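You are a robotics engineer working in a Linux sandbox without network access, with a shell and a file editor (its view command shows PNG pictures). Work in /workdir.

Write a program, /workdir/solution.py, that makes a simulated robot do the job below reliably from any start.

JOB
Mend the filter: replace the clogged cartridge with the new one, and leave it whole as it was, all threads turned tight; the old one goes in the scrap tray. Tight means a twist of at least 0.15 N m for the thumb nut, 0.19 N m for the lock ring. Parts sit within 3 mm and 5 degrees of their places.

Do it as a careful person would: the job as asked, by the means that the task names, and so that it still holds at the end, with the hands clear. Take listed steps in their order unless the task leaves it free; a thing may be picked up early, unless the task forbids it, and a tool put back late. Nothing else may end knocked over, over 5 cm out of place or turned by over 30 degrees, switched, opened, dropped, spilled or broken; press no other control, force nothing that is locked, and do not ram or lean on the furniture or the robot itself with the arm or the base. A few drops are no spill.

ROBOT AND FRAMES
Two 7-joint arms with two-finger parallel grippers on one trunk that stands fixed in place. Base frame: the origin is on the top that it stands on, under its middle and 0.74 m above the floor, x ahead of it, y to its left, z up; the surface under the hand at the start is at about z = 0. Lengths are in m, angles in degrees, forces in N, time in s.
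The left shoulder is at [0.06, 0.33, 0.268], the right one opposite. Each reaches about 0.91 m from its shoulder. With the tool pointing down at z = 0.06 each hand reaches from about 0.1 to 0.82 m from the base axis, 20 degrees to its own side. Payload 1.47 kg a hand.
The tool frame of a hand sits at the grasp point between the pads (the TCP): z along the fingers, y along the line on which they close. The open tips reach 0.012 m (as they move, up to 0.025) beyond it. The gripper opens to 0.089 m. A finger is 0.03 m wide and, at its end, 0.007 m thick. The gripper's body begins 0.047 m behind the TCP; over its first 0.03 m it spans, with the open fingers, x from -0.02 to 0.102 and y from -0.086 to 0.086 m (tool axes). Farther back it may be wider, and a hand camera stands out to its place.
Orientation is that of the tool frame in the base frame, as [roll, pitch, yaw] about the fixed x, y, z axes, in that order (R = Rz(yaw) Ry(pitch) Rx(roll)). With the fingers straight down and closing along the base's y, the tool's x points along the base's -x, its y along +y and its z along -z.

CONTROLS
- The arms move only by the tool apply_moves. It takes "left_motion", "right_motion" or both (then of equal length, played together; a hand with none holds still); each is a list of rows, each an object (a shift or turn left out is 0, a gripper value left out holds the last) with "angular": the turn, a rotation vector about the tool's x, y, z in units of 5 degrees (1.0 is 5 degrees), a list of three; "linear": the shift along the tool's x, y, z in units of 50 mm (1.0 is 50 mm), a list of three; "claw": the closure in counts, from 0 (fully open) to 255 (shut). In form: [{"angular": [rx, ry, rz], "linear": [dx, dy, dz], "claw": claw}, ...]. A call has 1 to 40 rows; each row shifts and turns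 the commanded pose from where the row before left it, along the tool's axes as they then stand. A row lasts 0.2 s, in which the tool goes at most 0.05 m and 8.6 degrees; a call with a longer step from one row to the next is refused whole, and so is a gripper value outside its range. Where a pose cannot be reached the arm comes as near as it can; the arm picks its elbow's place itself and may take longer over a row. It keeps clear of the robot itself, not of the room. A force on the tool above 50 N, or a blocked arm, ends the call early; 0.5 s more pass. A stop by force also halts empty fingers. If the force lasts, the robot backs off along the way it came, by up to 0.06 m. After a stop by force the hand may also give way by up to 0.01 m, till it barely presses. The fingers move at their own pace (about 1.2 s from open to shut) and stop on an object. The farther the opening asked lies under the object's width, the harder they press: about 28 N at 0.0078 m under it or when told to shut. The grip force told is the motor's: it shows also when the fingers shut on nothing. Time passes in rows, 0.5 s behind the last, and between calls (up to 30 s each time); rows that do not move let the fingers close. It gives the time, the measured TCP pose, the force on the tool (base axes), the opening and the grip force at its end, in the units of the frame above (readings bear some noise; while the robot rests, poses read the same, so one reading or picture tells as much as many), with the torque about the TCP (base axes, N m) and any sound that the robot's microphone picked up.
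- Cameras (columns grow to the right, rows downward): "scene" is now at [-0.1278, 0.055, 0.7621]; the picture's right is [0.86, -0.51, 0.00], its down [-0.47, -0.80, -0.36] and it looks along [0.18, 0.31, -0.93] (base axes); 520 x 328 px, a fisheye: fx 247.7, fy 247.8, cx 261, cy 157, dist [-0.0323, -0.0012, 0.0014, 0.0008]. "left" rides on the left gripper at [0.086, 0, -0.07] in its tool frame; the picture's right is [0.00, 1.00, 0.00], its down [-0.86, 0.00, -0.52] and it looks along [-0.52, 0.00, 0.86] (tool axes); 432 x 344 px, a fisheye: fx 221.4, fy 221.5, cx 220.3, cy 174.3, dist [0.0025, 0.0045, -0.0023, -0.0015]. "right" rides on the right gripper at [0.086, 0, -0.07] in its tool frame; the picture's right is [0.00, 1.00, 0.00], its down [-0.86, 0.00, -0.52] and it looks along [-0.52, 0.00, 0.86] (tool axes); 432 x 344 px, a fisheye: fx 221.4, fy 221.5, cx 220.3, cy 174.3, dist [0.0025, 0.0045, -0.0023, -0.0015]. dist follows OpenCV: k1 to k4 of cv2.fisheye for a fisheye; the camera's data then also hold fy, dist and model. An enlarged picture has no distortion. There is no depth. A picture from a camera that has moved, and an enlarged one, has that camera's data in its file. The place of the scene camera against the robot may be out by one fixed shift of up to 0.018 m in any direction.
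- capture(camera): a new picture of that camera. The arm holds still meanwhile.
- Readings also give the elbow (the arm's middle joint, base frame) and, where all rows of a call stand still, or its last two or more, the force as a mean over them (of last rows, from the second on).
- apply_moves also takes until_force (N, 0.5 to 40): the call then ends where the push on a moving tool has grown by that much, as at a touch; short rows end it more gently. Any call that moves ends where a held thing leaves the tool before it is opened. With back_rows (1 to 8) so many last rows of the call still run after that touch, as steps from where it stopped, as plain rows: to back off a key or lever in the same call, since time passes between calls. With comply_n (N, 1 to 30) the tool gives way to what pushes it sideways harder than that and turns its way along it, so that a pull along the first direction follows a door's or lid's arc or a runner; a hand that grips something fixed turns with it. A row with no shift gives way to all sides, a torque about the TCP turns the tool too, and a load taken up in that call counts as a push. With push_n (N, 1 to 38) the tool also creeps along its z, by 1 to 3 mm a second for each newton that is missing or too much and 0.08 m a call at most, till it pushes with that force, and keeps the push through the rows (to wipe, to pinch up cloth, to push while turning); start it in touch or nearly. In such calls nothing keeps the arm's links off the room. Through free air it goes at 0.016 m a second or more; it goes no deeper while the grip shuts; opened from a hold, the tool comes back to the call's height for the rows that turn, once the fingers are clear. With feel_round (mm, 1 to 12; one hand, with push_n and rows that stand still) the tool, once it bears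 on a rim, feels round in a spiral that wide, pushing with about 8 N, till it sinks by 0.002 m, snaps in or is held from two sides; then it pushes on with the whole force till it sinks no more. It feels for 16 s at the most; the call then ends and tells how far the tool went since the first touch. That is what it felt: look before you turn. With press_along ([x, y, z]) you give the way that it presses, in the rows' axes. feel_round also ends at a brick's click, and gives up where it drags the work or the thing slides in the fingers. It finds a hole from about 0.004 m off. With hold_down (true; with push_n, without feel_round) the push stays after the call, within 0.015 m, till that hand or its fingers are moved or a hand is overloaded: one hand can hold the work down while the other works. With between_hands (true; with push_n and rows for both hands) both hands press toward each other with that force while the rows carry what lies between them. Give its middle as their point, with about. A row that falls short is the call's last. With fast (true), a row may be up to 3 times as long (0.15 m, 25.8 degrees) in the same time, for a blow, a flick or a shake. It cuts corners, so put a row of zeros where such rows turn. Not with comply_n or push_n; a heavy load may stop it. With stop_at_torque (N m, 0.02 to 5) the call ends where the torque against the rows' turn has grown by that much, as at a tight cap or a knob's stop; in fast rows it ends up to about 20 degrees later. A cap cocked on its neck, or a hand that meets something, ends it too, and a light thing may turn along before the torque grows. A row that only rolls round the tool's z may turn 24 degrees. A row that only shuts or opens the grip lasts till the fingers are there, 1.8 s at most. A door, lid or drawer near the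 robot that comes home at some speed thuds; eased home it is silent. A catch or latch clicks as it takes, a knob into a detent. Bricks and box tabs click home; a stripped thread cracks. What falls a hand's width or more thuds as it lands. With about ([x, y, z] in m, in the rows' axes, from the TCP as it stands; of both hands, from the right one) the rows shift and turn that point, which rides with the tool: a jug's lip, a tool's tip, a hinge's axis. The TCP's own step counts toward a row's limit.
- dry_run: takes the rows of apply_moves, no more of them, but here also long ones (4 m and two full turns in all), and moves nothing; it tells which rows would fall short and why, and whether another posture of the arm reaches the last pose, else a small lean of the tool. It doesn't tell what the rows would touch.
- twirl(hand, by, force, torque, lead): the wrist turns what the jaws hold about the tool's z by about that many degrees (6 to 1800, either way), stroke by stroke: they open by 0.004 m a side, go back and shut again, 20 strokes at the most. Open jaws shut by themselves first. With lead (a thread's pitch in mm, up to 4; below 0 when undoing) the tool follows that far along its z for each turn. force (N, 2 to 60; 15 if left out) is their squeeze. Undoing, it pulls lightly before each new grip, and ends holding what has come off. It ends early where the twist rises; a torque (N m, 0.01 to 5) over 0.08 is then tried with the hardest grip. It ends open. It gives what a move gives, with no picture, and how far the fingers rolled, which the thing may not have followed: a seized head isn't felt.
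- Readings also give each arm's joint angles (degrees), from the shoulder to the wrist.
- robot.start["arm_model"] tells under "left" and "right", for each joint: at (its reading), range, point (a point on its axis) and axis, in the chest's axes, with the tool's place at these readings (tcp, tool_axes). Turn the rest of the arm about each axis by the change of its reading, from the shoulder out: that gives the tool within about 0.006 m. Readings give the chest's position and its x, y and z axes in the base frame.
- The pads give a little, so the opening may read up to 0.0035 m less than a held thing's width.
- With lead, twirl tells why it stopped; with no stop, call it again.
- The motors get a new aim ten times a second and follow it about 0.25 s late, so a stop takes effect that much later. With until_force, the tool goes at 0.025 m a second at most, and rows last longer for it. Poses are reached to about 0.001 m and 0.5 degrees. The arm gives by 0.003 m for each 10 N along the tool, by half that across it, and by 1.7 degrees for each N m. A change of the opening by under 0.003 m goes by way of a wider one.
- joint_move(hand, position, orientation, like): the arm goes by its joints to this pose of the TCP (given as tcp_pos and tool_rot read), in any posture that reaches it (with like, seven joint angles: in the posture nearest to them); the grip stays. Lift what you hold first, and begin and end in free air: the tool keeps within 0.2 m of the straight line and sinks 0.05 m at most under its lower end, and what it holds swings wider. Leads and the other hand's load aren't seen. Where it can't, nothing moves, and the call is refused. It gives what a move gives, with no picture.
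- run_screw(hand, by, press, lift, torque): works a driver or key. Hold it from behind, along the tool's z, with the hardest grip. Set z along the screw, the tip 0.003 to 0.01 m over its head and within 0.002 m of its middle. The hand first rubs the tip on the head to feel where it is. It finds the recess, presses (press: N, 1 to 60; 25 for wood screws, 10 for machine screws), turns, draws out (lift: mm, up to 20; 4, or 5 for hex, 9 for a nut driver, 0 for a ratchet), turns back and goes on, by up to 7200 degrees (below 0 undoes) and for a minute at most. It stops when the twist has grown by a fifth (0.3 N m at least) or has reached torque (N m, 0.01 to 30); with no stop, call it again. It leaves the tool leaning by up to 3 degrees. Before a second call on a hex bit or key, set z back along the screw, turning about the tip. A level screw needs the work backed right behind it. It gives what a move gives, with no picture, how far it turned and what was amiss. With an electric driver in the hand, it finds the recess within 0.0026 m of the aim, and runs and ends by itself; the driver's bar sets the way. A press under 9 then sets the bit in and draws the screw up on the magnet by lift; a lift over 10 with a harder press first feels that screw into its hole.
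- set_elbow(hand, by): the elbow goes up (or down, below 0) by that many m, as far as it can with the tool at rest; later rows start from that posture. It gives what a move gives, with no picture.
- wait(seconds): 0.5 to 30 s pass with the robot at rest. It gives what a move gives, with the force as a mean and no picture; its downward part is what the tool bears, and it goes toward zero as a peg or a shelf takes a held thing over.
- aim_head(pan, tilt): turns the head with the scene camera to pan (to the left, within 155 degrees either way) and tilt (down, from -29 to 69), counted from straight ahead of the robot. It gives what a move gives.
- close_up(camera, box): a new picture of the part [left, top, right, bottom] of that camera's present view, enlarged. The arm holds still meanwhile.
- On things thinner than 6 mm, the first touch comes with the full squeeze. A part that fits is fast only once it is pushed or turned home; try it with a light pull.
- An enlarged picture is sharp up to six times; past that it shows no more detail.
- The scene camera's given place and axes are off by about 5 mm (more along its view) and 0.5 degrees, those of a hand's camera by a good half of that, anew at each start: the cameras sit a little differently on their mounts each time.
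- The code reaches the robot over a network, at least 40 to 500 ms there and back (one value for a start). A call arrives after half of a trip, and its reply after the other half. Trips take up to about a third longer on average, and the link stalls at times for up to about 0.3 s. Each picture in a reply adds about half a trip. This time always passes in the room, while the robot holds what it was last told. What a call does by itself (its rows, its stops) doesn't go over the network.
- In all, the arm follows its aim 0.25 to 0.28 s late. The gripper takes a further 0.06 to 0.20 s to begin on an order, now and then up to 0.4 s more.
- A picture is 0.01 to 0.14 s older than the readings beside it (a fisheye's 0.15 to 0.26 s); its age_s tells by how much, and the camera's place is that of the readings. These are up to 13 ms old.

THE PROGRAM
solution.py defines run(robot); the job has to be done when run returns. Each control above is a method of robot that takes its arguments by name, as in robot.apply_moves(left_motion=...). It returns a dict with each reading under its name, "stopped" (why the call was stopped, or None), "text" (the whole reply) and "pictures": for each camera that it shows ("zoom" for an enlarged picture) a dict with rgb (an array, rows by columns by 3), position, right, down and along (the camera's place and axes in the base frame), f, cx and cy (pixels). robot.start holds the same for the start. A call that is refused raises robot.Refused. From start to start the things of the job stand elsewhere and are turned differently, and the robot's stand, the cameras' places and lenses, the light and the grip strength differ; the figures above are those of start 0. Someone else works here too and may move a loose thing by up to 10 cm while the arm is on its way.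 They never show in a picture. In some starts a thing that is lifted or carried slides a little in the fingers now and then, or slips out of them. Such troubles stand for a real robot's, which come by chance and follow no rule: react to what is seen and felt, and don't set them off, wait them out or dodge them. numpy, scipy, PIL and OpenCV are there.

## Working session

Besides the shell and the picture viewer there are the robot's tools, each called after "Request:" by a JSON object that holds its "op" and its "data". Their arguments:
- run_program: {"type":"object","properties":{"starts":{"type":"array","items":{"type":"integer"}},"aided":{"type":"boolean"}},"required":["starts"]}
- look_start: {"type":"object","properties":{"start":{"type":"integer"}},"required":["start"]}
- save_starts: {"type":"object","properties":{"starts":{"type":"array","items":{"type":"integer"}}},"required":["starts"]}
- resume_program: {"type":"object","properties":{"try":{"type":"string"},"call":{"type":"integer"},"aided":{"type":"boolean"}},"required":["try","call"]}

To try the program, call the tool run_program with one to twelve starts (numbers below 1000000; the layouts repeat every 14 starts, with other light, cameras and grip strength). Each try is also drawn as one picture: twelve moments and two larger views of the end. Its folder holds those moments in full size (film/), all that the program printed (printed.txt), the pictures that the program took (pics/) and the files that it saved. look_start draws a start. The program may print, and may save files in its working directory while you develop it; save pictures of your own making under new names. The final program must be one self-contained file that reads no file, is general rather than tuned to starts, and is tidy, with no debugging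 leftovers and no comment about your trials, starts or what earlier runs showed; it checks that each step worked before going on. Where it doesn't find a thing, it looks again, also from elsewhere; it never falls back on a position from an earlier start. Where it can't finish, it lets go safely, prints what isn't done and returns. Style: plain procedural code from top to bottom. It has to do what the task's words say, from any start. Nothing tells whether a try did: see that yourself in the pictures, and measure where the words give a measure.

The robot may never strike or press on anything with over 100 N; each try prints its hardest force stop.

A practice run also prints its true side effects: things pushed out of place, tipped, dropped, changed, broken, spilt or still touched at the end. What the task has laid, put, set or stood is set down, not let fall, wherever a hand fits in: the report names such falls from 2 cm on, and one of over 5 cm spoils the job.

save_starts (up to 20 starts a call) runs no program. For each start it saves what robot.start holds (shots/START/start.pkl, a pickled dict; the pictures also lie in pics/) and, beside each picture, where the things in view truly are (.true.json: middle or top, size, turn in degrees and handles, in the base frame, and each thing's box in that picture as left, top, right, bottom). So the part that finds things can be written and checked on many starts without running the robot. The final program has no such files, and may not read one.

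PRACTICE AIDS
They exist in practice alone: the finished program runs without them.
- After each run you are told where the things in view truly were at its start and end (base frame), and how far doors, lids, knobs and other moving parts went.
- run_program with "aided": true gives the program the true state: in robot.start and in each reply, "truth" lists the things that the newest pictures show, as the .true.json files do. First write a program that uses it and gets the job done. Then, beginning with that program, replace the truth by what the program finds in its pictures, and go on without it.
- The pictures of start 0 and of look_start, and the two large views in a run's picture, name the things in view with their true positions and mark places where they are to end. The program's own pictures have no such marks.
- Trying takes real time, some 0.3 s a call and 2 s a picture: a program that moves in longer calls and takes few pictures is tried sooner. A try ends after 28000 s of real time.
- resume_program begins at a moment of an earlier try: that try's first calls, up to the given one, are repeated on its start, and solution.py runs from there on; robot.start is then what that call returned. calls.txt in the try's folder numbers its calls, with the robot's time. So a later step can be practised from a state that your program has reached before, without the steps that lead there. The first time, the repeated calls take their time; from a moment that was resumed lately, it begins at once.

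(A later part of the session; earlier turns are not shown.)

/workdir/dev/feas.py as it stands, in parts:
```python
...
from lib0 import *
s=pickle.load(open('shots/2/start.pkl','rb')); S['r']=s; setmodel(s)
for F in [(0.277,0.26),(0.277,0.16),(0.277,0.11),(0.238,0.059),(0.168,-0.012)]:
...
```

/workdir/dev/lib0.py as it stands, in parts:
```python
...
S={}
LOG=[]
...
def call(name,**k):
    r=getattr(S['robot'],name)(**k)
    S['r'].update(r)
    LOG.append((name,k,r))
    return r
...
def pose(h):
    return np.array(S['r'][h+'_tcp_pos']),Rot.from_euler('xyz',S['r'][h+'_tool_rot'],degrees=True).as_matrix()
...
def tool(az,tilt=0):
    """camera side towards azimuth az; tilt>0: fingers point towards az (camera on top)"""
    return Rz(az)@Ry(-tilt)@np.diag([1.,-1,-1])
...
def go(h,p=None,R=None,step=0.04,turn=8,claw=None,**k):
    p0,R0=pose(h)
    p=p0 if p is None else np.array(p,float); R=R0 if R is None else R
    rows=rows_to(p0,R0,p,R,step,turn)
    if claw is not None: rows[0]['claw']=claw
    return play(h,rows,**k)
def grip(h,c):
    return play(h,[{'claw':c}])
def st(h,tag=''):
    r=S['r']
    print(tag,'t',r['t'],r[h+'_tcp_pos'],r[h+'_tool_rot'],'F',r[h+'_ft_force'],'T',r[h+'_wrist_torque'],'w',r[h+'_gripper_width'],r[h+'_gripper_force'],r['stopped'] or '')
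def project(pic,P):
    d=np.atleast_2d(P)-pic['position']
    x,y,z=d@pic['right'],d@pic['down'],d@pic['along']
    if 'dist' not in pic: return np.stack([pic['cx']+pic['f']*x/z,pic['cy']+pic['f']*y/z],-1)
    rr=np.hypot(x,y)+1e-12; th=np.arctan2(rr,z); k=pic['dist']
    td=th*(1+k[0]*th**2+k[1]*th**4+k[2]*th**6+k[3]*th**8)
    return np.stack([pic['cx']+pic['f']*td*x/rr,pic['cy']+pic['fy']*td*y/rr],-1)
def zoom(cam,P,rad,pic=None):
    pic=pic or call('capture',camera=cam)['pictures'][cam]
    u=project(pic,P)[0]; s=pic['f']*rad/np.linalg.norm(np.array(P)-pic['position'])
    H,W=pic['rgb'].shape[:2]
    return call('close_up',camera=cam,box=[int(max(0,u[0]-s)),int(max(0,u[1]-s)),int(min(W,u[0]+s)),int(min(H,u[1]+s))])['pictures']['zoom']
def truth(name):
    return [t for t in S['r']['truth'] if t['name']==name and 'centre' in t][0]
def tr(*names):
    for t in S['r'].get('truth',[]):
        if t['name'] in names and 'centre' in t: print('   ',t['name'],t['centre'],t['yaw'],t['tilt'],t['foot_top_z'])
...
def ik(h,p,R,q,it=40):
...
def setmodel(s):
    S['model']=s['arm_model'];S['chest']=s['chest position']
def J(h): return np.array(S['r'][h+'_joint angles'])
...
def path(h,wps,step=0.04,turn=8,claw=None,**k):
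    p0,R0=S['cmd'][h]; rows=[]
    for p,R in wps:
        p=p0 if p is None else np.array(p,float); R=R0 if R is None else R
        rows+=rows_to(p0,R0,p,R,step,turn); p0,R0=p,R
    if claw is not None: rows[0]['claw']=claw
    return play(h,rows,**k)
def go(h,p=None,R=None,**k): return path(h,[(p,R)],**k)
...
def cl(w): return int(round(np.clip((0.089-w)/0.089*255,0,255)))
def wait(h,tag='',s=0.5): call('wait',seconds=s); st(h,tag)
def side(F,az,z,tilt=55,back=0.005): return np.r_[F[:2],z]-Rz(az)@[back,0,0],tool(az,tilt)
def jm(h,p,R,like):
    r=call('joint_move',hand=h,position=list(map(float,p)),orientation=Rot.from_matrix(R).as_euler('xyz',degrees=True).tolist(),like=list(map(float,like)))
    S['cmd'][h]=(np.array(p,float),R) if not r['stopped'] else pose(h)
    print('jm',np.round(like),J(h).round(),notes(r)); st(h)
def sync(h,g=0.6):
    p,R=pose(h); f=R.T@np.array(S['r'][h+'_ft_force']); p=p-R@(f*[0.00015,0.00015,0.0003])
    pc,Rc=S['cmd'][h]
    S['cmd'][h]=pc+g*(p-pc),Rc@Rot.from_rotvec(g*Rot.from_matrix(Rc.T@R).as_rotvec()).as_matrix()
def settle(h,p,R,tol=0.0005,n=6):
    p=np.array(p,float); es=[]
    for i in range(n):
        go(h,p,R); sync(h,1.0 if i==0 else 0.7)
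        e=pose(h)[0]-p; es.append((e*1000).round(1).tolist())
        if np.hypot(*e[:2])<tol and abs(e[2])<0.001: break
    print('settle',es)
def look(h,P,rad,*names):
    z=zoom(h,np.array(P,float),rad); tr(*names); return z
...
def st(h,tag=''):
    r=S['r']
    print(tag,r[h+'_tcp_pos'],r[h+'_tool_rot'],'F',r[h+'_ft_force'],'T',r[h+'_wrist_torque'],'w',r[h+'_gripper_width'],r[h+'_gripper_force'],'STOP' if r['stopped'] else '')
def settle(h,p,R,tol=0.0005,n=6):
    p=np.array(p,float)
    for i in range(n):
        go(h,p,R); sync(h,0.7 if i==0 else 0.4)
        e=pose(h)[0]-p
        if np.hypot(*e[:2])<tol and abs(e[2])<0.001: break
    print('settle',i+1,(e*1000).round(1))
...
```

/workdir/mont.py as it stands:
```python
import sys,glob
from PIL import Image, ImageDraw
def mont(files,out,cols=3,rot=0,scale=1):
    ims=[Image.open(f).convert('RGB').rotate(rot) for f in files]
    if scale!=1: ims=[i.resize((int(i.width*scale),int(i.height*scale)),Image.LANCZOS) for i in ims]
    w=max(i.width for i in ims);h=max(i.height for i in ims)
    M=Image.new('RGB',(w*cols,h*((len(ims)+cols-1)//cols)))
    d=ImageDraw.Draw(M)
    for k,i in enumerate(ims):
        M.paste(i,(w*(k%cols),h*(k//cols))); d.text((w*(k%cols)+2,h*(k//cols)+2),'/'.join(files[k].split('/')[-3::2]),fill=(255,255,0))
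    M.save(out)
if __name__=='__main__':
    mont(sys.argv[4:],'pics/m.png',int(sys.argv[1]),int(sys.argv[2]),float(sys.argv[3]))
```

Request:
{"op": "resume_program", "data": {"try": "011_start2", "call": 238, "aided": true}}

```text
start 2: the program ran to its end; ended at 727 s after 40 calls; force stops 0; side effects: none; picture: runs/012_start2/film.png
truly, at the start (base frame, m): cartridge middle [0.144, 0.222, 0.022], turned -176.0 degrees; baffle disc middle [0.277, 0.16, 0.106], turned -90.0 degrees; filter bowl middle [0.277, 0.16, 0.104], turned -90.0 degrees; thumb nut middle [0.277, 0.16, 0.118], turned -90.0 degrees; lock ring middle [0.277, 0.16, 0.053], turned -90.0 degrees; clogged cartridge middle [0.277, 0.16, 0.079], turned -90.0 degrees; scrap tray top [0.273, 0.338, 0.004], turned 97.0 degrees; filter leaflet middle [0.538, 0.159, 0.133], turned -85.0 degrees; scrap tray middle [0.273, 0.338, 0.018], turned 97.0 degrees
truly, at the end (base frame, m): cartridge middle [0.277, 0.16, 0.079], turned -162.0 degrees; baffle disc middle [0.277, 0.16, 0.106], turned -120.0 degrees; filter bowl middle [0.301, -0.001, 0.052], turned -90.0 degrees; thumb nut middle [0.277, 0.16, 0.118], turned -58.0 degrees; lock ring middle [0.3, -0.001, 0.009], turned -2.0 degrees; clogged cartridge middle [0.272, 0.339, 0.026], turned -90.0 degrees; scrap tray top [0.273, 0.338, 0.004], turned 97.0 degrees; scrap tray middle [0.273, 0.338, 0.018], turned 97.0 degrees; filter leaflet middle [0.538, 0.159, 0.133], turned -85.0 degrees; round locating stop middle [0.259, -0.26, 0.014], turned -90.0 degrees; spacer sleeve middle [0.329, -0.305, 0.016], turned -90.0 degrees; pine rail blank middle [0.184, -0.303, 0.01], turned -90.0 degrees; rest pad middle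 [0.261, -0.319, 0.006], turned -90.0 degrees; spacer sleeve middle [0.329, -0.365, 0.016], turned -90.0 degrees; rest pad middle [0.261, -0.377, 0.006], turned -90.0 degrees
 0.1028] [179.8, 15.1, -37.7] F [0.7, 0.5, -0.6] T [0.01, -0.02, 0.0] w 0.026 27.5 STOP
528.5
    cartridge [0.277, 0.16, 0.079] -162.0 0 [0.057, 0.101]
in [0.2794, 0.1581, 0.1028] [179.8, 15.1, -37.7] F [0.1, 0.4, 0.7] T [0.0, 0.03, -0.03] w 0.026 27.3 STOP
    cartridge [0.277, 0.16, 0.079] -162.0 0 [0.057, 0.101]
    cartridge [0.277, 0.16, 0.079] -162.0 0 [0.057, 0.101]
[ 29.6 -13.6 -13.8 159.6  -5.6  34.  -69.3]
    baffle disc [0.36, 0.24, 0.005] -172.0 0 [0.0, 0.01]
settle 3 [-0.3 -0.1 -0.4]
got [0.3597, 0.2399, 0.0261] [-179.7, 0.0, -90.0] F [0.4, -0.6, -0.5] T [-0.01, -0.03, -0.03] w 0.0316 27.4 
[ 30.7  -2.8 -14.4 161.3  -2.2  21.2 -71.6]
    baffle disc [0.361, 0.239, 0.182] -172.0 0 [0.177, 0.187]
settle 3 [-0.2  0.1 -0.4]
in [0.2775, 0.1602, 0.127] [-179.7, 0.0, -38.0] F [-0.3, 0.1, 0.9] T [-0.02, -0.01, 0.01] w 0.0316 27.3 STOP
    baffle disc [0.277, 0.16, 0.106] -120.0 0 [0.101, 0.111]
    baffle disc [0.277, 0.16, 0.106] -120.0 0 [0.101, 0.111]
[ 46.5 -20.5  16.3 164.8  10.1  35.5 -36.6]
    thumb nut [0.201, 0.08, 0.008] -92.0 0 [0.0, 0.015]
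settle 4 [-0.4 -0.2  0.1]
got [0.2006, 0.0799, 0.0276] [180.0, -0.2, -90.0] F [-0.4, 0.8, 1.6] T [-0.01, -0.01, 0.0] w 0.0244 27.1 
[ 44.2  -7.8  18.1 166.1   7.1  21.2 -34.4]
    thumb nut [0.201, 0.079, 0.182] -92.0 1 [0.174, 0.19]
settle 2 [-0.4  0.1  0.3]
in [0.2762, 0.1602, 0.1473] [179.7, 0.1, -38.0] F [-0.1, -1.0, 0.3] T [0.0, -0.03, -0.02] w 0.0244 26.6 STOP
    thumb nut [0.276, 0.16, 0.127] -40.0 1 [0.12, 0.135]
push [0.2768, 0.1601, 0.1445] [180.0, -0.4, -38.0] F [4.9, -0.3, -0.1] T [0.03, -0.13, 0.01] w 0.0244 27.6 
    thumb nut [0.277, 0.16, 0.124] -40.0 0 [0.117, 0.132]
tw [0.277, 0.1598, 0.1435] [179.7, 0.0, 142.0] F [-0.3, -0.4, -0.6] T [0.01, -0.02, 0.0] w 0.0376 0.1 
['fingers rolled: 360.0', 'strokes: 3'] [  74.3  -40.4  -36.7  160.3  -27.8   57.2 -157.3]
    thumb nut [0.277, 0.16, 0.123] -40.0 0 [0.116, 0.131]
tw [0.2771, 0.1601, 0.142] [179.8, 0.4, 111.1] F [0.5, -0.3, 0.0] T [0.03, 0.0, -0.05] w 0.0376 0.0 
['fingers rolled: 930.0', 'strokes: 6'] [  91.2  -52.4  -52.3  159.1  -43.4   66.2 -175.6]
    thumb nut [0.277, 0.16, 0.121] 109.0 0 [0.113, 0.128]
tw [0.2767, 0.1602, 0.1399] [180.0, 0.6, 151.9] F [-0.3, -0.5, 0.1] T [-0.03, -0.01, 0.0] w 0.0376 0.0 STOP
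['fingers rolled: 864.0', 'strokes: 7', 'stopped: the twist at the wrist rose to the torque asked for'] [  81.8  -44.8  -44.4  160.5  -35.2   59.5 -141.7]
    thumb nut [0.277, 0.16, 0.118] -58.0 0 [0.111, 0.126]
real 116
```

```bash
cd /workdir; tail -1 runs/012_start2/calls.txt; head -2 runs/012_start2/printed.txt; cat > dev/e8.py <<'E'
def main(robot):
    F=np.array([0.2773,0.16,0]); h='left'; R=tool(-38)
    setmodel(MODEL)
    go(h,F+0.2*U,None); go(h,None,tool(-120))
    B=np.array([0.3007,-0.0007,0])
    go(h,B+0.2*U,R,claw=cl(0.06)); settle(h,B+0.073*U,R); grip(h,cl(0.034)); st(h,'bowl'); sync(h)
    path(h,[(B+0.22*U,R),(F+0.22*U,R)]); settle(h,F+0.215*U,R); tr('lock ring','filter bowl')
    go(h,F+0.14*U,step=0.005,until_force=5); settle(h,F+0.14*U,R); tr('lock ring','filter bowl')
    go(h,F+0.12*U,step=0.002,until_force=5); st(h,'down'); tr('lock ring','filter bowl')
    grip(h,cl(0.06)); go(h,F+0.22*U); look(h,F+0.1*U,0.06,'lock ring','filter bowl')
    go('left',[0.38,0.42,0.35],tool(60))
    h='right'
    p,R=side(F,66,0.2,55,0.07)
    q,e=ik(h,p,R,[66,10,0,146,0,-30,0]); jm(h,p,R,q)
    go(h,*side(F,66,0.09,55,0.06),claw=cl(0.070)); sync(h)
    z=0.074
    go(h,*side(F,66,z),step=0.015); sync(h)
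    path(h,[side(F,a,z) for a in np.linspace(66,111,7)[1:]]); sync(h)
    for i in range(16):
        go(h,*side(F,111,z))
        grip(h,cl(0.052)); sync(h)
        z=max(z-0.0005,0.068)
        r=path(h,[side(F,a,z-0.001) for a in np.linspace(111,21,25)[1:]],stop_at_torque=0.2); st(h,'turned'); sync(h); tr('lock ring')
        if r['stopped']: break
        grip(h,cl(0.068))
        path(h,[side(F,a,z) for a in np.linspace(21,111,13)[1:]]); sync(h)
    wait(h)
E
python3 - <<'E'
import pickle
s=pickle.load(open('shots/2/start.pkl','rb'))
open('dev/lib0.py','a').write('MODEL='+repr({k:s[k] for k in ('arm_model','chest position')})+'\n')
E
cat dev/lib0.py dev/e8.py > solution.py
```

```text
278 726.7 s twirl
  ! ['the left tool went since the first touch: [-0.0015, 0.0005, -0.0628]', 'stopped in row 5 (left hand): it sank and bears again, or is held from two sides; the commanded pose is now the measured one']
feel [0.2793, 0.1583, 0.1028] [179.8, 15.1, -37.7] F [0.7, 0.5, -0.6] T [0.01, -0.02, 0.0] w 0.026 27.5 STOP
```

Request:
{"op": "resume_program", "data": {"try": "012_start2", "call": 278, "aided": true}}

```text
start 2: the program ran to its end; ended at 932 s after 92 calls; force stops 0; side effects: filter ring is still touched; picture: runs/013_start2/film.png
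truly, at the start (base frame, m): cartridge middle [0.144, 0.222, 0.022], turned -176.0 degrees; baffle disc middle [0.277, 0.16, 0.106], turned -90.0 degrees; filter bowl middle [0.277, 0.16, 0.104], turned -90.0 degrees; thumb nut middle [0.277, 0.16, 0.118], turned -90.0 degrees; lock ring middle [0.277, 0.16, 0.053], turned -90.0 degrees; clogged cartridge middle [0.277, 0.16, 0.079], turned -90.0 degrees; scrap tray top [0.273, 0.338, 0.004], turned 97.0 degrees; filter leaflet middle [0.538, 0.159, 0.133], turned -85.0 degrees; scrap tray middle [0.273, 0.338, 0.018], turned 97.0 degrees
truly, at the end (base frame, m): cartridge middle [0.277, 0.16, 0.079], turned -162.0 degrees; baffle disc middle [0.277, 0.16, 0.106], turned -120.0 degrees; filter bowl middle [0.278, 0.159, 0.104], turned -89.0 degrees; thumb nut middle [0.277, 0.16, 0.118], turned -58.0 degrees; lock ring middle [0.277, 0.16, 0.052], turned -47.0 degrees; clogged cartridge middle [0.272, 0.339, 0.026], turned -90.0 degrees; scrap tray top [0.273, 0.338, 0.004], turned 97.0 degrees; scrap tray middle [0.273, 0.338, 0.018], turned 97.0 degrees; filter leaflet middle [0.538, 0.159, 0.133], turned -85.0 degrees; round locating stop middle [0.259, -0.26, 0.014], turned -90.0 degrees
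, 0.096, 0.2004] [179.6, -54.9, 66.3] F [-0.3, 0.7, 1.4] T [-0.01, 0.01, 0.01] w 0.0748 0.0 
turned [0.2723, 0.1579, 0.0742] [-179.9, -55.0, 20.7] F [-2.2, 4.6, 4.6] T [-0.09, -0.03, 0.08] w 0.0564 15.9 
    lock ring [0.277, 0.16, 0.058] -91.0 0 [0.05, 0.067]
turned [0.2719, 0.1579, 0.0726] [179.9, -54.7, 21.4] F [-2.1, -1.6, 1.1] T [0.05, -0.01, 0.01] w 0.0563 16.3 
    lock ring [0.277, 0.16, 0.058] 178.0 0 [0.049, 0.066]
turned [0.2713, 0.1577, 0.0726] [179.8, -54.8, 21.3] F [-3.8, -4.7, 2.9] T [-0.02, 0.06, -0.01] w 0.0565 16.4 
    lock ring [0.277, 0.16, 0.057] 88.0 0 [0.049, 0.066]
turned [0.2724, 0.1581, 0.0726] [-179.8, -55.1, 20.7] F [0.2, 3.3, 3.7] T [0.09, -0.08, 0.05] w 0.0568 16.9 
    lock ring [0.277, 0.16, 0.057] -3.0 0 [0.048, 0.065]
turned [0.2716, 0.1577, 0.0717] [-179.7, -55.2, 20.8] F [-1.2, 4.5, 5.4] T [-0.06, 0.01, 0.05] w 0.0566 16.0 
    lock ring [0.277, 0.16, 0.056] -93.0 0 [0.048, 0.065]
turned [0.2721, 0.1579, 0.071] [179.9, -55.0, 21.2] F [-1.8, 1.3, 3.6] T [-0.02, 0.01, 0.02] w 0.0565 16.0 
    lock ring [0.277, 0.16, 0.056] 177.0 0 [0.047, 0.064]
turned [0.2721, 0.1578, 0.071] [179.9, -55.2, 21.2] F [-2.1, -3.4, 6.7] T [-0.07, -0.01, 0.01] w 0.0563 16.9 
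    lock ring [0.277, 0.16, 0.055] 87.0 0 [0.047, 0.064]
turned [0.2725, 0.158, 0.069] [-179.8, -55.1, 21.0] F [-4.1, 4.8, -0.6] T [0.01, -0.12, 0.05] w 0.0563 16.0 
    lock ring [0.277, 0.16, 0.055] -3.0 0 [0.046, 0.063]
turned [0.2712, 0.1575, 0.0692] [179.7, -54.9, 21.3] F [-3.6, 1.1, 0.1] T [-0.15, 0.09, 0.03] w 0.0563 16.1 
    lock ring [0.277, 0.16, 0.054] -93.0 0 [0.046, 0.063]
turned [0.2724, 0.1581, 0.0693] [179.8, -54.8, 21.5] F [-2.5, 6.6, 1.5] T [-0.08, -0.11, 0.03] w 0.0563 16.1 
    lock ring [0.277, 0.16, 0.054] 177.0 0 [0.045, 0.062]
turned [0.2718, 0.1579, 0.0678] [179.8, -54.7, 21.2] F [-2.4, 1.9, 0.7] T [0.0, 0.1, 0.08] w 0.0565 16.5 
    lock ring [0.277, 0.16, 0.053] 87.0 0 [0.045, 0.062]
turned [0.2726, 0.158, 0.0687] [179.9, -55.1, 21.2] F [-3.5, -2.3, 4.4] T [-0.01, 0.07, 0.03] w 0.0568 16.2 
    lock ring [0.277, 0.16, 0.053] -4.0 0 [0.044, 0.061]
  ! ['stopped in row 13 (right hand): the torque grew by the amount asked; the commanded pose is now the measured one']
turned [0.2754, 0.1551, 0.0675] [179.5, -55.3, 69.0] F [-1.3, -0.5, 2.6] T [0.01, -0.09, -0.27] w 0.0565 16.2 STOP
    lock ring [0.277, 0.16, 0.052] -47.0 0 [0.044, 0.061]
 [0.2754, 0.1551, 0.0675] [179.5, -55.3, 69.3] F [-1.5, 2.6, 0.9] T [0.09, -0.19, -0.08] w 0.0565 15.9 
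real 173
```

```bash
cd /workdir; tail -1 runs/013_start2/calls.txt; head -14 runs/013_start2/printed.txt; cat > dev/e9.py <<'E'
def main(robot):
    F=np.array([0.2773,0.16,0]); h='right'
    grip(h,255); sync(h,1)
    az=S['r']['right_tool_rot'][2]
    for i in range(22):
        az-=1 if i<10 else 3
        r=path(h,[side(F,az,0.0675)]*4); sync(h,0.0)
        T=np.array(r[h+'_wrist_torque'])+np.cross(pose(h)[0]-F,r[h+'_ft_force'])
        print(round(az,1),r['right_tool_rot'][2],T[2].round(2),truth('lock ring')['yaw'],r['right_gripper_width'],end=' | ')
E
cat dev/lib0.py dev/e9.py > solution.py
```

```text
370 931.6 s wait
settle 2 [-0.2  0.2 -0.3]
bowl [0.3006, -0.0004, 0.0731] [180.0, 0.3, -38.3] F [0.2, -0.3, 1.3] T [-0.05, 0.01, 0.0] w 0.0417 27.2 
settle 4 [ 0.3  0.3 -0.5]
    filter bowl [0.278, 0.16, 0.193] -89.0 0 [0.141, 0.245]
    lock ring [0.279, 0.159, 0.142] -1.0 0 [0.133, 0.151]
settle 6 [-0.5  0.4  0.4]
    filter bowl [0.277, 0.16, 0.119] -89.0 0 [0.067, 0.171]
    lock ring [0.278, 0.159, 0.068] -1.0 0 [0.059, 0.077]
down [0.2774, 0.1598, 0.1253] [179.8, -0.1, -38.0] F [0.2, 0.2, 0.2] T [0.0, 0.03, 0.01] w 0.0417 27.2 STOP
    filter bowl [0.278, 0.159, 0.104] -89.0 0 [0.052, 0.155]
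    lock ring [0.277, 0.16, 0.059] -1.0 0 [0.05, 0.067]
    filter bowl [0.278, 0.159, 0.104] -89.0 0 [0.052, 0.155]
    lock ring [0.277, 0.16, 0.059] -1.0 0 [0.05, 0.067]
jm [ 66.  -7.   0. 164.   0. -32.  -0.] [ 60.  -7.   6. 164.  -0. -32.   1.] []
```

Request:
{"op": "resume_program", "data": {"try": "013_start2", "call": 370, "aided": true}}

```text
start 2: the program ran to its end; ended at 964 s after 23 calls; force stops 0; side effects: filter ring is still touched; picture: runs/014_start2/film.png
truly, at the start (base frame, m): cartridge middle [0.144, 0.222, 0.022], turned -176.0 degrees; baffle disc middle [0.277, 0.16, 0.106], turned -90.0 degrees; filter bowl middle [0.277, 0.16, 0.104], turned -90.0 degrees; thumb nut middle [0.277, 0.16, 0.118], turned -90.0 degrees; lock ring middle [0.277, 0.16, 0.053], turned -90.0 degrees; clogged cartridge middle [0.277, 0.16, 0.079], turned -90.0 degrees; scrap tray top [0.273, 0.338, 0.004], turned 97.0 degrees; filter leaflet middle [0.538, 0.159, 0.133], turned -85.0 degrees; scrap tray middle [0.273, 0.338, 0.018], turned 97.0 degrees
truly, at the end (base frame, m): cartridge middle [0.277, 0.16, 0.079], turned -162.0 degrees; baffle disc middle [0.277, 0.16, 0.106], turned -120.0 degrees; filter bowl middle [0.278, 0.159, 0.103], turned -89.0 degrees; thumb nut middle [0.277, 0.16, 0.118], turned -58.0 degrees; lock ring middle [0.277, 0.16, 0.052], turned -60.0 degrees; clogged cartridge middle [0.272, 0.339, 0.026], turned -90.0 degrees; scrap tray top [0.273, 0.338, 0.004], turned 97.0 degrees; scrap tray middle [0.273, 0.338, 0.018], turned 97.0 degrees; filter leaflet middle [0.538, 0.159, 0.133], turned -85.0 degrees; round locating stop middle [0.259, -0.26, 0.014], turned -90.0 degrees
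68.4 69.0 -0.1 -47.0 0.0568 | 67.4 68.2 -0.04 -48.0 0.0568 | 66.4 67.5 0.32 -48.0 0.0568 | 65.4 65.9 -0.24 -50.0 0.0568 | 64.4 65.2 -0.15 -51.0 0.0568 | 63.4 64.3 0.49 -51.0 0.0568 | 62.4 63.2 -0.52 -52.0 0.0562 | 61.4 62.0 0.57 -53.0 0.0562 | 60.4 61.2 0.72 -54.0 0.0562 | 59.4 60.0 -0.71 -55.0 0.0562 | 56.4 58.2 0.59 -56.0 0.0562 | 53.4 54.4 -0.74 -58.0 0.0562 | 50.4 52.4 0.92 -58.0 0.0562 | 47.4 49.1 0.07 -59.0 0.0567 | 44.4 46.1 0.81 -59.0 0.0567 | 41.4 42.7 0.65 -59.0 0.0567 | 38.4 39.9 0.78 -60.0 0.0562 | 35.4 37.2 0.5 -60.0 0.0562 | 32.4 34.2 0.58 -60.0 0.0567 | 29.4 31.7 0.99 -60.0 0.0567 | 26.4 28.4 0.8 -60.0 0.0567 | 23.4 25.2 0.87 -60.0 0.0563 | real 39
```

```bash
cd /workdir; cat > dev/ortho.py <<'E'
import pickle,sys,cv2
sys.path.insert(0,'dev')
from lib0 import *
from PIL import Image
xs=np.arange(0.85,-0.35,-0.004); ys=np.arange(0.9,-0.7,-0.004)
X,Y=np.meshgrid(xs,ys,indexing='ij')
out=[]
for i,c in ((8,'scene'),(5,'scene'),(0,'scene'),(11,'scene'),(10,'scene'),(6,'scene')):
    pic=pickle.load(open(f'shots/{i}/start.pkl','rb'))['pictures'][c]
    u=project(pic,np.stack([X,Y,0*X],-1).reshape(-1,3)).reshape(*X.shape,2).astype('f4')
    im=cv2.remap(pic['rgb'],u[...,0],u[...,1],cv2.INTER_LINEAR)
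    im=np.clip(im*1.3,0,255).astype('u1')
    for x in np.arange(-0.2,0.81,0.2):
        for y in np.arange(-0.6,0.81,0.2): cv2.circle(im,(int((0.9-y)/.004),int((0.85-x)/.004)),2 if abs(x)+abs(y)<.01 else 1,(0,255,0),-1)
    out.append(im)
Image.fromarray(np.vstack([np.hstack(out[:3]),np.hstack(out[3:])])).save('pics/m.png')
E
python3 dev/ortho.py
```

```text
(no output)
```

View /workdir/pics/m.png

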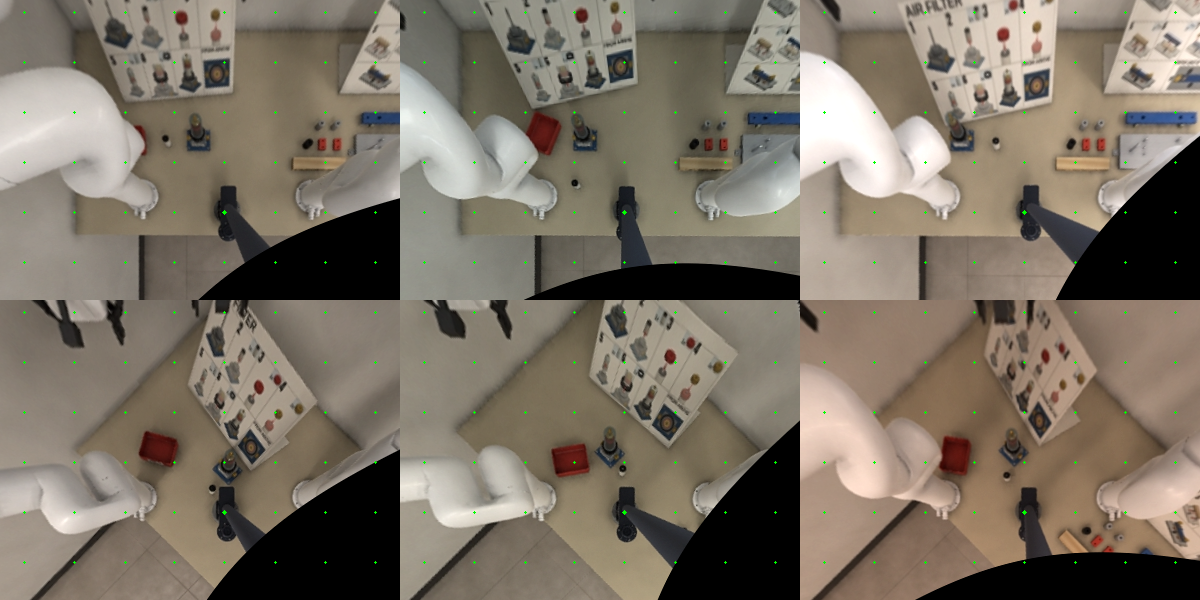

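```bash
cd /workdir; cat > dev/e10.py <<'E'
def posture(h,p,R):
    m=S['model'][h]; d=np.array(p[:2])-m['point'][0][:2]; rad=np.degrees(np.arctan2(d[1],d[0]))
    az=np.degrees(np.arctan2(R[0,1],-R[1,1]))
    q0=[rad*m['axis'][0][2],-25,0,140,0,60,((az-rad+180)%360-180)*np.sign(m['axis'][6][2])]
    return ik(h,np.array(p),R,q0)[0]
def main(robot):
    setmodel(robot.start); LOG.append(('start',{},robot.start))
    def view(h,p,az):
        jm(h,p,tool(az),posture(h,p,tool(az))); call('capture',camera=h)
    def head(pan): call('aim_head',pan=pan,tilt=62); call('capture',camera='scene')
    view('left',[0.28,0.3,0.35],140)
    view('right',[0.27,-0.08,0.35],170)
    view('right',[0.27,-0.08,0.35],45); head(-45)
    view('right',[0.28,-0.3,0.35],110); head(0)
    view('left',[0.28,0.3,0.35],-110)
    view('left',[0.27,0.08,0.35],-170)
    view('left',[0.27,0.08,0.35],-45); head(45)
    F=np.r_[truth('lock ring')['centre'][:2],0]; h='left'
    rad=np.degrees(np.arctan2(F[1]-0.33,F[0]-0.06))
    for az,z in ((-90,0.33),(0,0.33),(-90,0.22),(90,0.22)):
        p=F+z*U; R=tool(rad+az)
        try: jm(h,p,R,posture(h,p,R))
        except robot.Refused as e: print('REFUSED',e); continue
        call('wait',seconds=0.5)
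        zoom(h,F+0.04*U,0.075)
import builtins
_p=builtins.print
def print(*a,**k):
    if a and a[0]=='REFUSED' or a[0]=='real' or (a[0]=='jm' and a[-1]): _p(*a,**k)
E
cat dev/lib0.py dev/e10.py > solution.py
```

```text
(no output)
```

Request:
{"op": "run_program", "data": {"starts": [0,1,3,5,6,8,10,11,12,18], "aided": true}}

```text
start 0: the program ran to its end; ended at 50 s after 36 calls; force stops 0; side effects: none; picture: runs/015_start0/film.png
truly, at the start (base frame, m): cartridge middle [0.255, 0.126, 0.022], turned -27.0 degrees; baffle disc middle [0.277, 0.26, 0.106], turned -90.0 degrees; filter bowl middle [0.277, 0.26, 0.104], turned -90.0 degrees; thumb nut middle [0.277, 0.26, 0.118], turned -90.0 degrees; lock ring middle [0.277, 0.26, 0.053], turned -90.0 degrees; clogged cartridge middle [0.277, 0.26, 0.079], turned -90.0 degrees; scrap tray top [0.248, 0.46, 0.004], turned 159.0 degrees; filter leaflet middle [0.472, 0.14, 0.133], turned -77.0 degrees; scrap tray middle [0.248, 0.46, 0.018], turned 159.0 degrees; round locating stop middle [0.259, -0.16, 0.014], turned -90.0 degrees; spacer sleeve middle [0.329, -0.205, 0.016], turned -90.0 degrees
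truly, at the end (base frame, m): cartridge middle [0.255, 0.126, 0.022], turned -27.0 degrees; baffle disc middle [0.277, 0.26, 0.106], turned -90.0 degrees; filter bowl middle [0.277, 0.26, 0.104], turned -90.0 degrees; thumb nut middle [0.277, 0.26, 0.118], turned -90.0 degrees; lock ring middle [0.277, 0.26, 0.053], turned -90.0 degrees; clogged cartridge middle [0.277, 0.26, 0.079], turned -90.0 degrees; scrap tray top [0.248, 0.46, 0.004], turned 159.0 degrees; filter leaflet middle [0.472, 0.14, 0.133], turned -77.0 degrees; scrap tray middle [0.248, 0.46, 0.018], turned 159.0 degrees; spacer sleeve middle [0.329, -0.265, 0.016], turned -90.0 degrees; rest pad middle [0.261, -0.277, 0.006], turned -90.0 degrees; spacer sleeve middle [0.329, -0.205, 0.016], turned -90.0 degrees; rest pad middle [0.261, -0.219, 0.006], turned -90.0 degrees; round locating stop middle [0.259, -0.16, 0.014], turned -90.0 degrees; pine rail blank middle [0.184, -0.203, 0.01], turned -90.0 degrees; jig leaflet middle [0.556, -0.495, 0.133], turned -90.0 degrees
real 65

start 1: the program ran to its end; ended at 42 s after 36 calls; force stops 0; side effects: none; picture: runs/015_start1/film.png
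truly, at the start (base frame, m): cartridge middle [0.205, 0.36, 0.022], turned 71.0 degrees; baffle disc middle [0.277, 0.26, 0.106], turned -90.0 degrees; filter bowl middle [0.277, 0.26, 0.104], turned -90.0 degrees; thumb nut middle [0.277, 0.26, 0.118], turned -90.0 degrees; lock ring middle [0.277, 0.26, 0.053], turned -90.0 degrees; clogged cartridge middle [0.277, 0.26, 0.079], turned -90.0 degrees; scrap tray top [0.148, 0.493, 0.004], turned -103.0 degrees; filter leaflet middle [0.458, 0.377, 0.133], turned -79.0 degrees; round locating stop middle [0.259, -0.16, 0.014], turned -90.0 degrees; spacer sleeve middle [0.329, -0.205, 0.016], turned -90.0 degrees; rest pad middle [0.261, -0.219, 0.006], turned -90.0 degrees
truly, at the end (base frame, m): cartridge middle [0.205, 0.36, 0.022], turned 71.0 degrees; baffle disc middle [0.277, 0.26, 0.106], turned -90.0 degrees; filter bowl middle [0.277, 0.26, 0.104], turned -90.0 degrees; thumb nut middle [0.277, 0.26, 0.118], turned -90.0 degrees; lock ring middle [0.277, 0.26, 0.053], turned -90.0 degrees; clogged cartridge middle [0.277, 0.26, 0.079], turned -90.0 degrees; scrap tray top [0.148, 0.493, 0.004], turned -103.0 degrees; filter leaflet middle [0.458, 0.377, 0.133], turned -79.0 degrees; spacer sleeve middle [0.329, -0.265, 0.016], turned -90.0 degrees; scrap tray middle [0.148, 0.493, 0.018], turned -103.0 degrees; rest pad middle [0.261, -0.277, 0.006], turned -90.0 degrees; spacer sleeve middle [0.329, -0.205, 0.016], turned -90.0 degrees; rest pad middle [0.261, -0.219, 0.006], turned -90.0 degrees; round locating stop middle [0.259, -0.16, 0.014], turned -90.0 degrees; pine rail blank middle [0.184, -0.203, 0.01], turned -90.0 degrees; jig leaflet middle [0.555, -0.495, 0.133], turned -90.0 degrees
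real 64

start 3: the program ran to its end; ended at 44 s after 36 calls; force stops 0; side effects: none; picture: runs/015_start3/film.png
truly, at the start (base frame, m): cartridge middle [0.344, 0.337, 0.022], turned 122.0 degrees; baffle disc middle [0.277, 0.26, 0.106], turned -90.0 degrees; filter bowl middle [0.277, 0.26, 0.104], turned -90.0 degrees; thumb nut middle [0.277, 0.26, 0.118], turned -90.0 degrees; lock ring middle [0.277, 0.26, 0.053], turned -90.0 degrees; clogged cartridge middle [0.277, 0.26, 0.079], turned -90.0 degrees; scrap tray top [0.215, 0.421, 0.004], turned 172.0 degrees; filter leaflet middle [0.537, 0.297, 0.133], turned -95.0 degrees; scrap tray middle [0.215, 0.421, 0.018], turned 172.0 degrees
truly, at the end (base frame, m): cartridge middle [0.344, 0.337, 0.022], turned 122.0 degrees; baffle disc middle [0.277, 0.26, 0.106], turned -90.0 degrees; filter bowl middle [0.277, 0.26, 0.104], turned -90.0 degrees; thumb nut middle [0.277, 0.26, 0.118], turned -90.0 degrees; lock ring middle [0.277, 0.26, 0.053], turned -90.0 degrees; clogged cartridge middle [0.277, 0.26, 0.079], turned -90.0 degrees; scrap tray top [0.215, 0.421, 0.004], turned 172.0 degrees; scrap tray middle [0.215, 0.421, 0.018], turned 172.0 degrees; filter leaflet middle [0.537, 0.297, 0.133], turned -95.0 degrees; spacer sleeve middle [0.329, -0.265, 0.016], turned -90.0 degrees; rest pad middle [0.261, -0.277, 0.006], turned -90.0 degrees; spacer sleeve middle [0.329, -0.205, 0.016], turned -90.0 degrees; rest pad middle [0.261, -0.219, 0.006], turned -90.0 degrees; round locating stop middle [0.259, -0.16, 0.014], turned -90.0 degrees; pine rail blank middle [0.184, -0.203, 0.01], turned -90.0 degrees; jig leaflet middle [0.556, -0.495, 0.133], turned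 -90.0 degrees
real 51

start 5: the program ran to its end; ended at 52 s after 36 calls; force stops 0; side effects: none; picture: runs/015_start5/film.png
truly, at the start (base frame, m): cartridge middle [0.1, 0.19, 0.022], turned -37.0 degrees; baffle disc middle [0.277, 0.16, 0.106], turned -90.0 degrees; filter bowl middle [0.277, 0.16, 0.104], turned -90.0 degrees; thumb nut middle [0.277, 0.16, 0.118], turned -90.0 degrees; lock ring middle [0.277, 0.16, 0.053], turned -90.0 degrees; clogged cartridge middle [0.277, 0.16, 0.079], turned -90.0 degrees; scrap tray top [0.292, 0.319, 0.004], turned 158.0 degrees; filter leaflet middle [0.541, 0.184, 0.133], turned -76.0 degrees; scrap tray middle [0.292, 0.319, 0.018], turned 158.0 degrees
truly, at the end (base frame, m): cartridge middle [0.1, 0.19, 0.022], turned -37.0 degrees; baffle disc middle [0.277, 0.16, 0.106], turned -90.0 degrees; filter bowl middle [0.277, 0.16, 0.104], turned -90.0 degrees; thumb nut middle [0.277, 0.16, 0.118], turned -90.0 degrees; lock ring middle [0.277, 0.16, 0.053], turned -90.0 degrees; clogged cartridge middle [0.277, 0.16, 0.079], turned -90.0 degrees; scrap tray top [0.292, 0.319, 0.004], turned 158.0 degrees; scrap tray middle [0.292, 0.319, 0.018], turned 158.0 degrees; filter leaflet middle [0.541, 0.184, 0.133], turned -76.0 degrees; spacer sleeve middle [0.329, -0.305, 0.016], turned -90.0 degrees; round locating stop middle [0.259, -0.26, 0.014], turned -90.0 degrees; spacer sleeve middle [0.329, -0.365, 0.016], turned -90.0 degrees; rest pad middle [0.261, -0.319, 0.006], turned -90.0 degrees; rest pad middle [0.261, -0.377, 0.006], turned -90.0 degrees; pine rail blank middle [0.184, -0.303, 0.01], turned -90.0 degrees
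real 52

start 6: the program ran to its end; ended at 43 s after 36 calls; force stops 0; side effects: none; picture: runs/015_start6/film.png
truly, at the start (base frame, m): cartridge middle [0.134, 0.082, 0.022], turned -13.0 degrees; baffle disc middle [0.238, 0.059, 0.106], turned -135.0 degrees; filter bowl middle [0.238, 0.059, 0.104], turned -135.0 degrees; thumb nut middle [0.238, 0.059, 0.118], turned -135.0 degrees; lock ring middle [0.238, 0.059, 0.053], turned -135.0 degrees; clogged cartridge middle [0.238, 0.059, 0.079], turned -135.0 degrees; scrap tray top [0.214, 0.282, 0.004], turned 171.0 degrees; filter leaflet middle [0.489, -0.013, 0.133], turned -148.0 degrees; scrap tray middle [0.214, 0.282, 0.018], turned 171.0 degrees
truly, at the end (base frame, m): cartridge middle [0.134, 0.082, 0.022], turned -13.0 degrees; baffle disc middle [0.238, 0.059, 0.106], turned -135.0 degrees; filter bowl middle [0.238, 0.059, 0.104], turned -135.0 degrees; thumb nut middle [0.238, 0.059, 0.118], turned -135.0 degrees; lock ring middle [0.238, 0.059, 0.053], turned -135.0 degrees; clogged cartridge middle [0.238, 0.059, 0.079], turned -135.0 degrees; scrap tray top [0.214, 0.282, 0.004], turned 171.0 degrees; filter leaflet middle [0.489, -0.013, 0.133], turned -148.0 degrees; scrap tray middle [0.214, 0.282, 0.018], turned 171.0 degrees
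real 57

start 8: the program ran to its end; ended at 43 s after 36 calls; force stops 0; side effects: none; picture: runs/015_start8/film.png
truly, at the start (base frame, m): cartridge middle [0.264, 0.229, 0.022], turned 44.0 degrees; baffle disc middle [0.277, 0.11, 0.106], turned -90.0 degrees; filter bowl middle [0.277, 0.11, 0.104], turned -90.0 degrees; thumb nut middle [0.277, 0.11, 0.118], turned -90.0 degrees; lock ring middle [0.277, 0.11, 0.053], turned -90.0 degrees; clogged cartridge middle [0.277, 0.11, 0.079], turned -90.0 degrees; scrap tray top [0.264, 0.379, 0.004], turned -86.0 degrees; filter leaflet middle [0.538, 0.196, 0.133], turned -85.0 degrees; scrap tray middle [0.264, 0.379, 0.018], turned -86.0 degrees
truly, at the end (base frame, m): cartridge middle [0.264, 0.229, 0.022], turned 44.0 degrees; baffle disc middle [0.277, 0.11, 0.106], turned -90.0 degrees; filter bowl middle [0.277, 0.11, 0.104], turned -90.0 degrees; thumb nut middle [0.277, 0.11, 0.118], turned -90.0 degrees; lock ring middle [0.277, 0.11, 0.053], turned -90.0 degrees; clogged cartridge middle [0.277, 0.11, 0.079], turned -90.0 degrees; scrap tray top [0.264, 0.379, 0.004], turned -86.0 degrees; filter leaflet middle [0.538, 0.196, 0.133], turned -85.0 degrees; round locating stop middle [0.259, -0.31, 0.014], turned -90.0 degrees; scrap tray middle [0.264, 0.379, 0.018], turned -86.0 degrees; spacer sleeve middle [0.329, -0.355, 0.016], turned -90.0 degrees; rest pad middle [0.261, -0.369, 0.006], turned -90.0 degrees; spacer sleeve middle [0.329, -0.415, 0.016], turned -90.0 degrees; pine rail blank middle [0.184, -0.353, 0.01], turned -90.0 degrees; rest pad middle [0.261, -0.427, 0.006], turned -90.0 degrees
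real 61

start 10: the program ran to its end; ended at 57 s after 36 calls; force stops 0; side effects: none; picture: runs/015_start10/film.png
truly, at the start (base frame, m): cartridge middle [0.161, 0.01, 0.022], turned 179.0 degrees; baffle disc middle [0.238, 0.059, 0.106], turned -135.0 degrees; filter bowl middle [0.238, 0.059, 0.104], turned -135.0 degrees; thumb nut middle [0.238, 0.059, 0.118], turned -135.0 degrees; lock ring middle [0.238, 0.059, 0.053], turned -135.0 degrees; clogged cartridge middle [0.238, 0.059, 0.079], turned -135.0 degrees; scrap tray top [0.2, 0.208, 0.004], turned 100.0 degrees; filter leaflet middle [0.469, -0.079, 0.133], turned -132.0 degrees; scrap tray middle [0.2, 0.208, 0.018], turned 100.0 degrees
truly, at the end (base frame, m): cartridge middle [0.161, 0.01, 0.022], turned 179.0 degrees; baffle disc middle [0.238, 0.059, 0.106], turned -135.0 degrees; filter bowl middle [0.238, 0.059, 0.104], turned -135.0 degrees; thumb nut middle [0.238, 0.059, 0.118], turned -135.0 degrees; lock ring middle [0.238, 0.059, 0.053], turned -135.0 degrees; clogged cartridge middle [0.238, 0.059, 0.079], turned -135.0 degrees; scrap tray top [0.2, 0.208, 0.004], turned 100.0 degrees; scrap tray middle [0.2, 0.208, 0.018], turned 100.0 degrees; filter leaflet middle [0.469, -0.079, 0.133], turned -132.0 degrees
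real 58

start 11: the program ran to its end; ended at 66 s after 36 calls; force stops 0; side effects: none; picture: runs/015_start11/film.png
truly, at the start (base frame, m): cartridge middle [0.086, 0.048, 0.022], turned -67.0 degrees; baffle disc middle [0.168, -0.012, 0.106], turned -135.0 degrees; filter bowl middle [0.168, -0.012, 0.104], turned -135.0 degrees; thumb nut middle [0.168, -0.012, 0.118], turned -135.0 degrees; lock ring middle [0.168, -0.012, 0.053], turned -135.0 degrees; clogged cartridge middle [0.168, -0.012, 0.079], turned -135.0 degrees; scrap tray top [0.243, 0.253, 0.004], turned -106.0 degrees; filter leaflet middle [0.388, -0.059, 0.133], turned -144.0 degrees; scrap tray middle [0.243, 0.253, 0.018], turned -106.0 degrees
truly, at the end (base frame, m): cartridge middle [0.086, 0.048, 0.022], turned -67.0 degrees; baffle disc middle [0.168, -0.012, 0.106], turned -135.0 degrees; filter bowl middle [0.168, -0.012, 0.104], turned -135.0 degrees; thumb nut middle [0.168, -0.012, 0.118], turned -135.0 degrees; lock ring middle [0.168, -0.012, 0.053], turned -135.0 degrees; clogged cartridge middle [0.168, -0.012, 0.079], turned -135.0 degrees; scrap tray top [0.243, 0.253, 0.004], turned -106.0 degrees; filter leaflet middle [0.388, -0.059, 0.133], turned -144.0 degrees; scrap tray middle [0.243, 0.253, 0.018], turned -106.0 degrees
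real 61

start 12: the program ran to its end; ended at 49 s after 36 calls; force stops 0; side effects: none; picture: runs/015_start12/film.png
truly, at the start (base frame, m): cartridge middle [0.256, 0.262, 0.022], turned 41.0 degrees; baffle disc middle [0.238, 0.059, 0.106], turned -135.0 degrees; filter bowl middle [0.238, 0.059, 0.104], turned -135.0 degrees; thumb nut middle [0.238, 0.059, 0.118], turned -135.0 degrees; lock ring middle [0.238, 0.059, 0.053], turned -135.0 degrees; clogged cartridge middle [0.238, 0.059, 0.079], turned -135.0 degrees; scrap tray top [0.402, 0.218, 0.004], turned -130.0 degrees; filter leaflet middle [0.488, -0.014, 0.133], turned -119.0 degrees; scrap tray middle [0.402, 0.218, 0.018], turned -130.0 degrees
truly, at the end (base frame, m): cartridge middle [0.256, 0.262, 0.022], turned 41.0 degrees; baffle disc middle [0.238, 0.059, 0.106], turned -135.0 degrees; filter bowl middle [0.238, 0.059, 0.104], turned -135.0 degrees; thumb nut middle [0.238, 0.059, 0.118], turned -135.0 degrees; lock ring middle [0.238, 0.059, 0.053], turned -135.0 degrees; clogged cartridge middle [0.238, 0.059, 0.079], turned -135.0 degrees; scrap tray top [0.402, 0.218, 0.004], turned -130.0 degrees; filter leaflet middle [0.488, -0.014, 0.133], turned -119.0 degrees; scrap tray middle [0.402, 0.218, 0.018], turned -130.0 degrees
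real 51

start 18: the program ran to its end; ended at 47 s after 36 calls; force stops 0; side effects: none; picture: runs/015_start18/film.png
truly, at the start (base frame, m): cartridge middle [0.27, 0.149, 0.022], turned -174.0 degrees; baffle disc middle [0.277, 0.26, 0.106], turned -90.0 degrees; filter bowl middle [0.277, 0.26, 0.104], turned -90.0 degrees; thumb nut middle [0.277, 0.26, 0.118], turned -90.0 degrees; lock ring middle [0.277, 0.26, 0.053], turned -90.0 degrees; clogged cartridge middle [0.277, 0.26, 0.079], turned -90.0 degrees; scrap tray top [0.182, 0.441, 0.004], turned -68.0 degrees; filter leaflet middle [0.503, 0.229, 0.133], turned -103.0 degrees; scrap tray middle [0.182, 0.441, 0.018], turned -68.0 degrees; spacer sleeve middle [0.329, -0.205, 0.016], turned -90.0 degrees; round locating stop middle [0.259, -0.16, 0.014], turned -90.0 degrees; spacer sleeve middle [0.329, -0.265, 0.016], turned -90.0 degrees
truly, at the end (base frame, m): cartridge middle [0.27, 0.149, 0.022], turned -174.0 degrees; baffle disc middle [0.277, 0.26, 0.106], turned -90.0 degrees; filter bowl middle [0.277, 0.26, 0.104], turned -90.0 degrees; thumb nut middle [0.277, 0.26, 0.118], turned -90.0 degrees; lock ring middle [0.277, 0.26, 0.053], turned -90.0 degrees; clogged cartridge middle [0.277, 0.26, 0.079], turned -90.0 degrees; scrap tray top [0.182, 0.441, 0.004], turned -68.0 degrees; filter leaflet middle [0.503, 0.229, 0.133], turned -103.0 degrees; scrap tray middle [0.182, 0.441, 0.018], turned -68.0 degrees; spacer sleeve middle [0.329, -0.265, 0.016], turned -90.0 degrees; rest pad middle [0.261, -0.277, 0.006], turned -90.0 degrees; spacer sleeve middle [0.329, -0.205, 0.016], turned -90.0 degrees; rest pad middle [0.261, -0.219, 0.006], turned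 -90.0 degrees; round locating stop middle [0.259, -0.16, 0.014], turned -90.0 degrees; pine rail blank middle [0.184, -0.203, 0.01], turned -90.0 degrees; jig leaflet middle [0.555, -0.495, 0.133], turned -90.0 degrees
real 51
```

```bash
cd /workdir; python3 mont.py 5 0 0.68 $(ls runs/015_start11/pics/*.png | tail -n +4); cut -d' ' -f2- runs/015_start11/calls.txt | tr '\n' ';'
```

```text
6.7 s joint_move;7.2 s capture;9.4 s joint_move;9.9 s capture;13.7 s joint_move;14.1 s capture;16.9 s aim_head;17.4 s capture;20.8 s joint_move;21.3 s capture;23.5 s aim_head;23.9 s capture;30.1 s joint_move;30.6 s capture;33.0 s joint_move;33.5 s capture;37.2 s joint_move;37.7 s capture;40.0 s aim_head;40.4 s capture;43.6 s joint_move;45.1 s wait;45.6 s capture;46.3 s close_up;49.5 s joint_move;51.0 s wait;51.5 s capture;52.2 s close_up;55.3 s joint_move;56.7 s wait;57.2 s capture;57.9 s close_up;62.7 s joint_move;64.2 s wait;64.7 s capture;65.3 s close_up;
```

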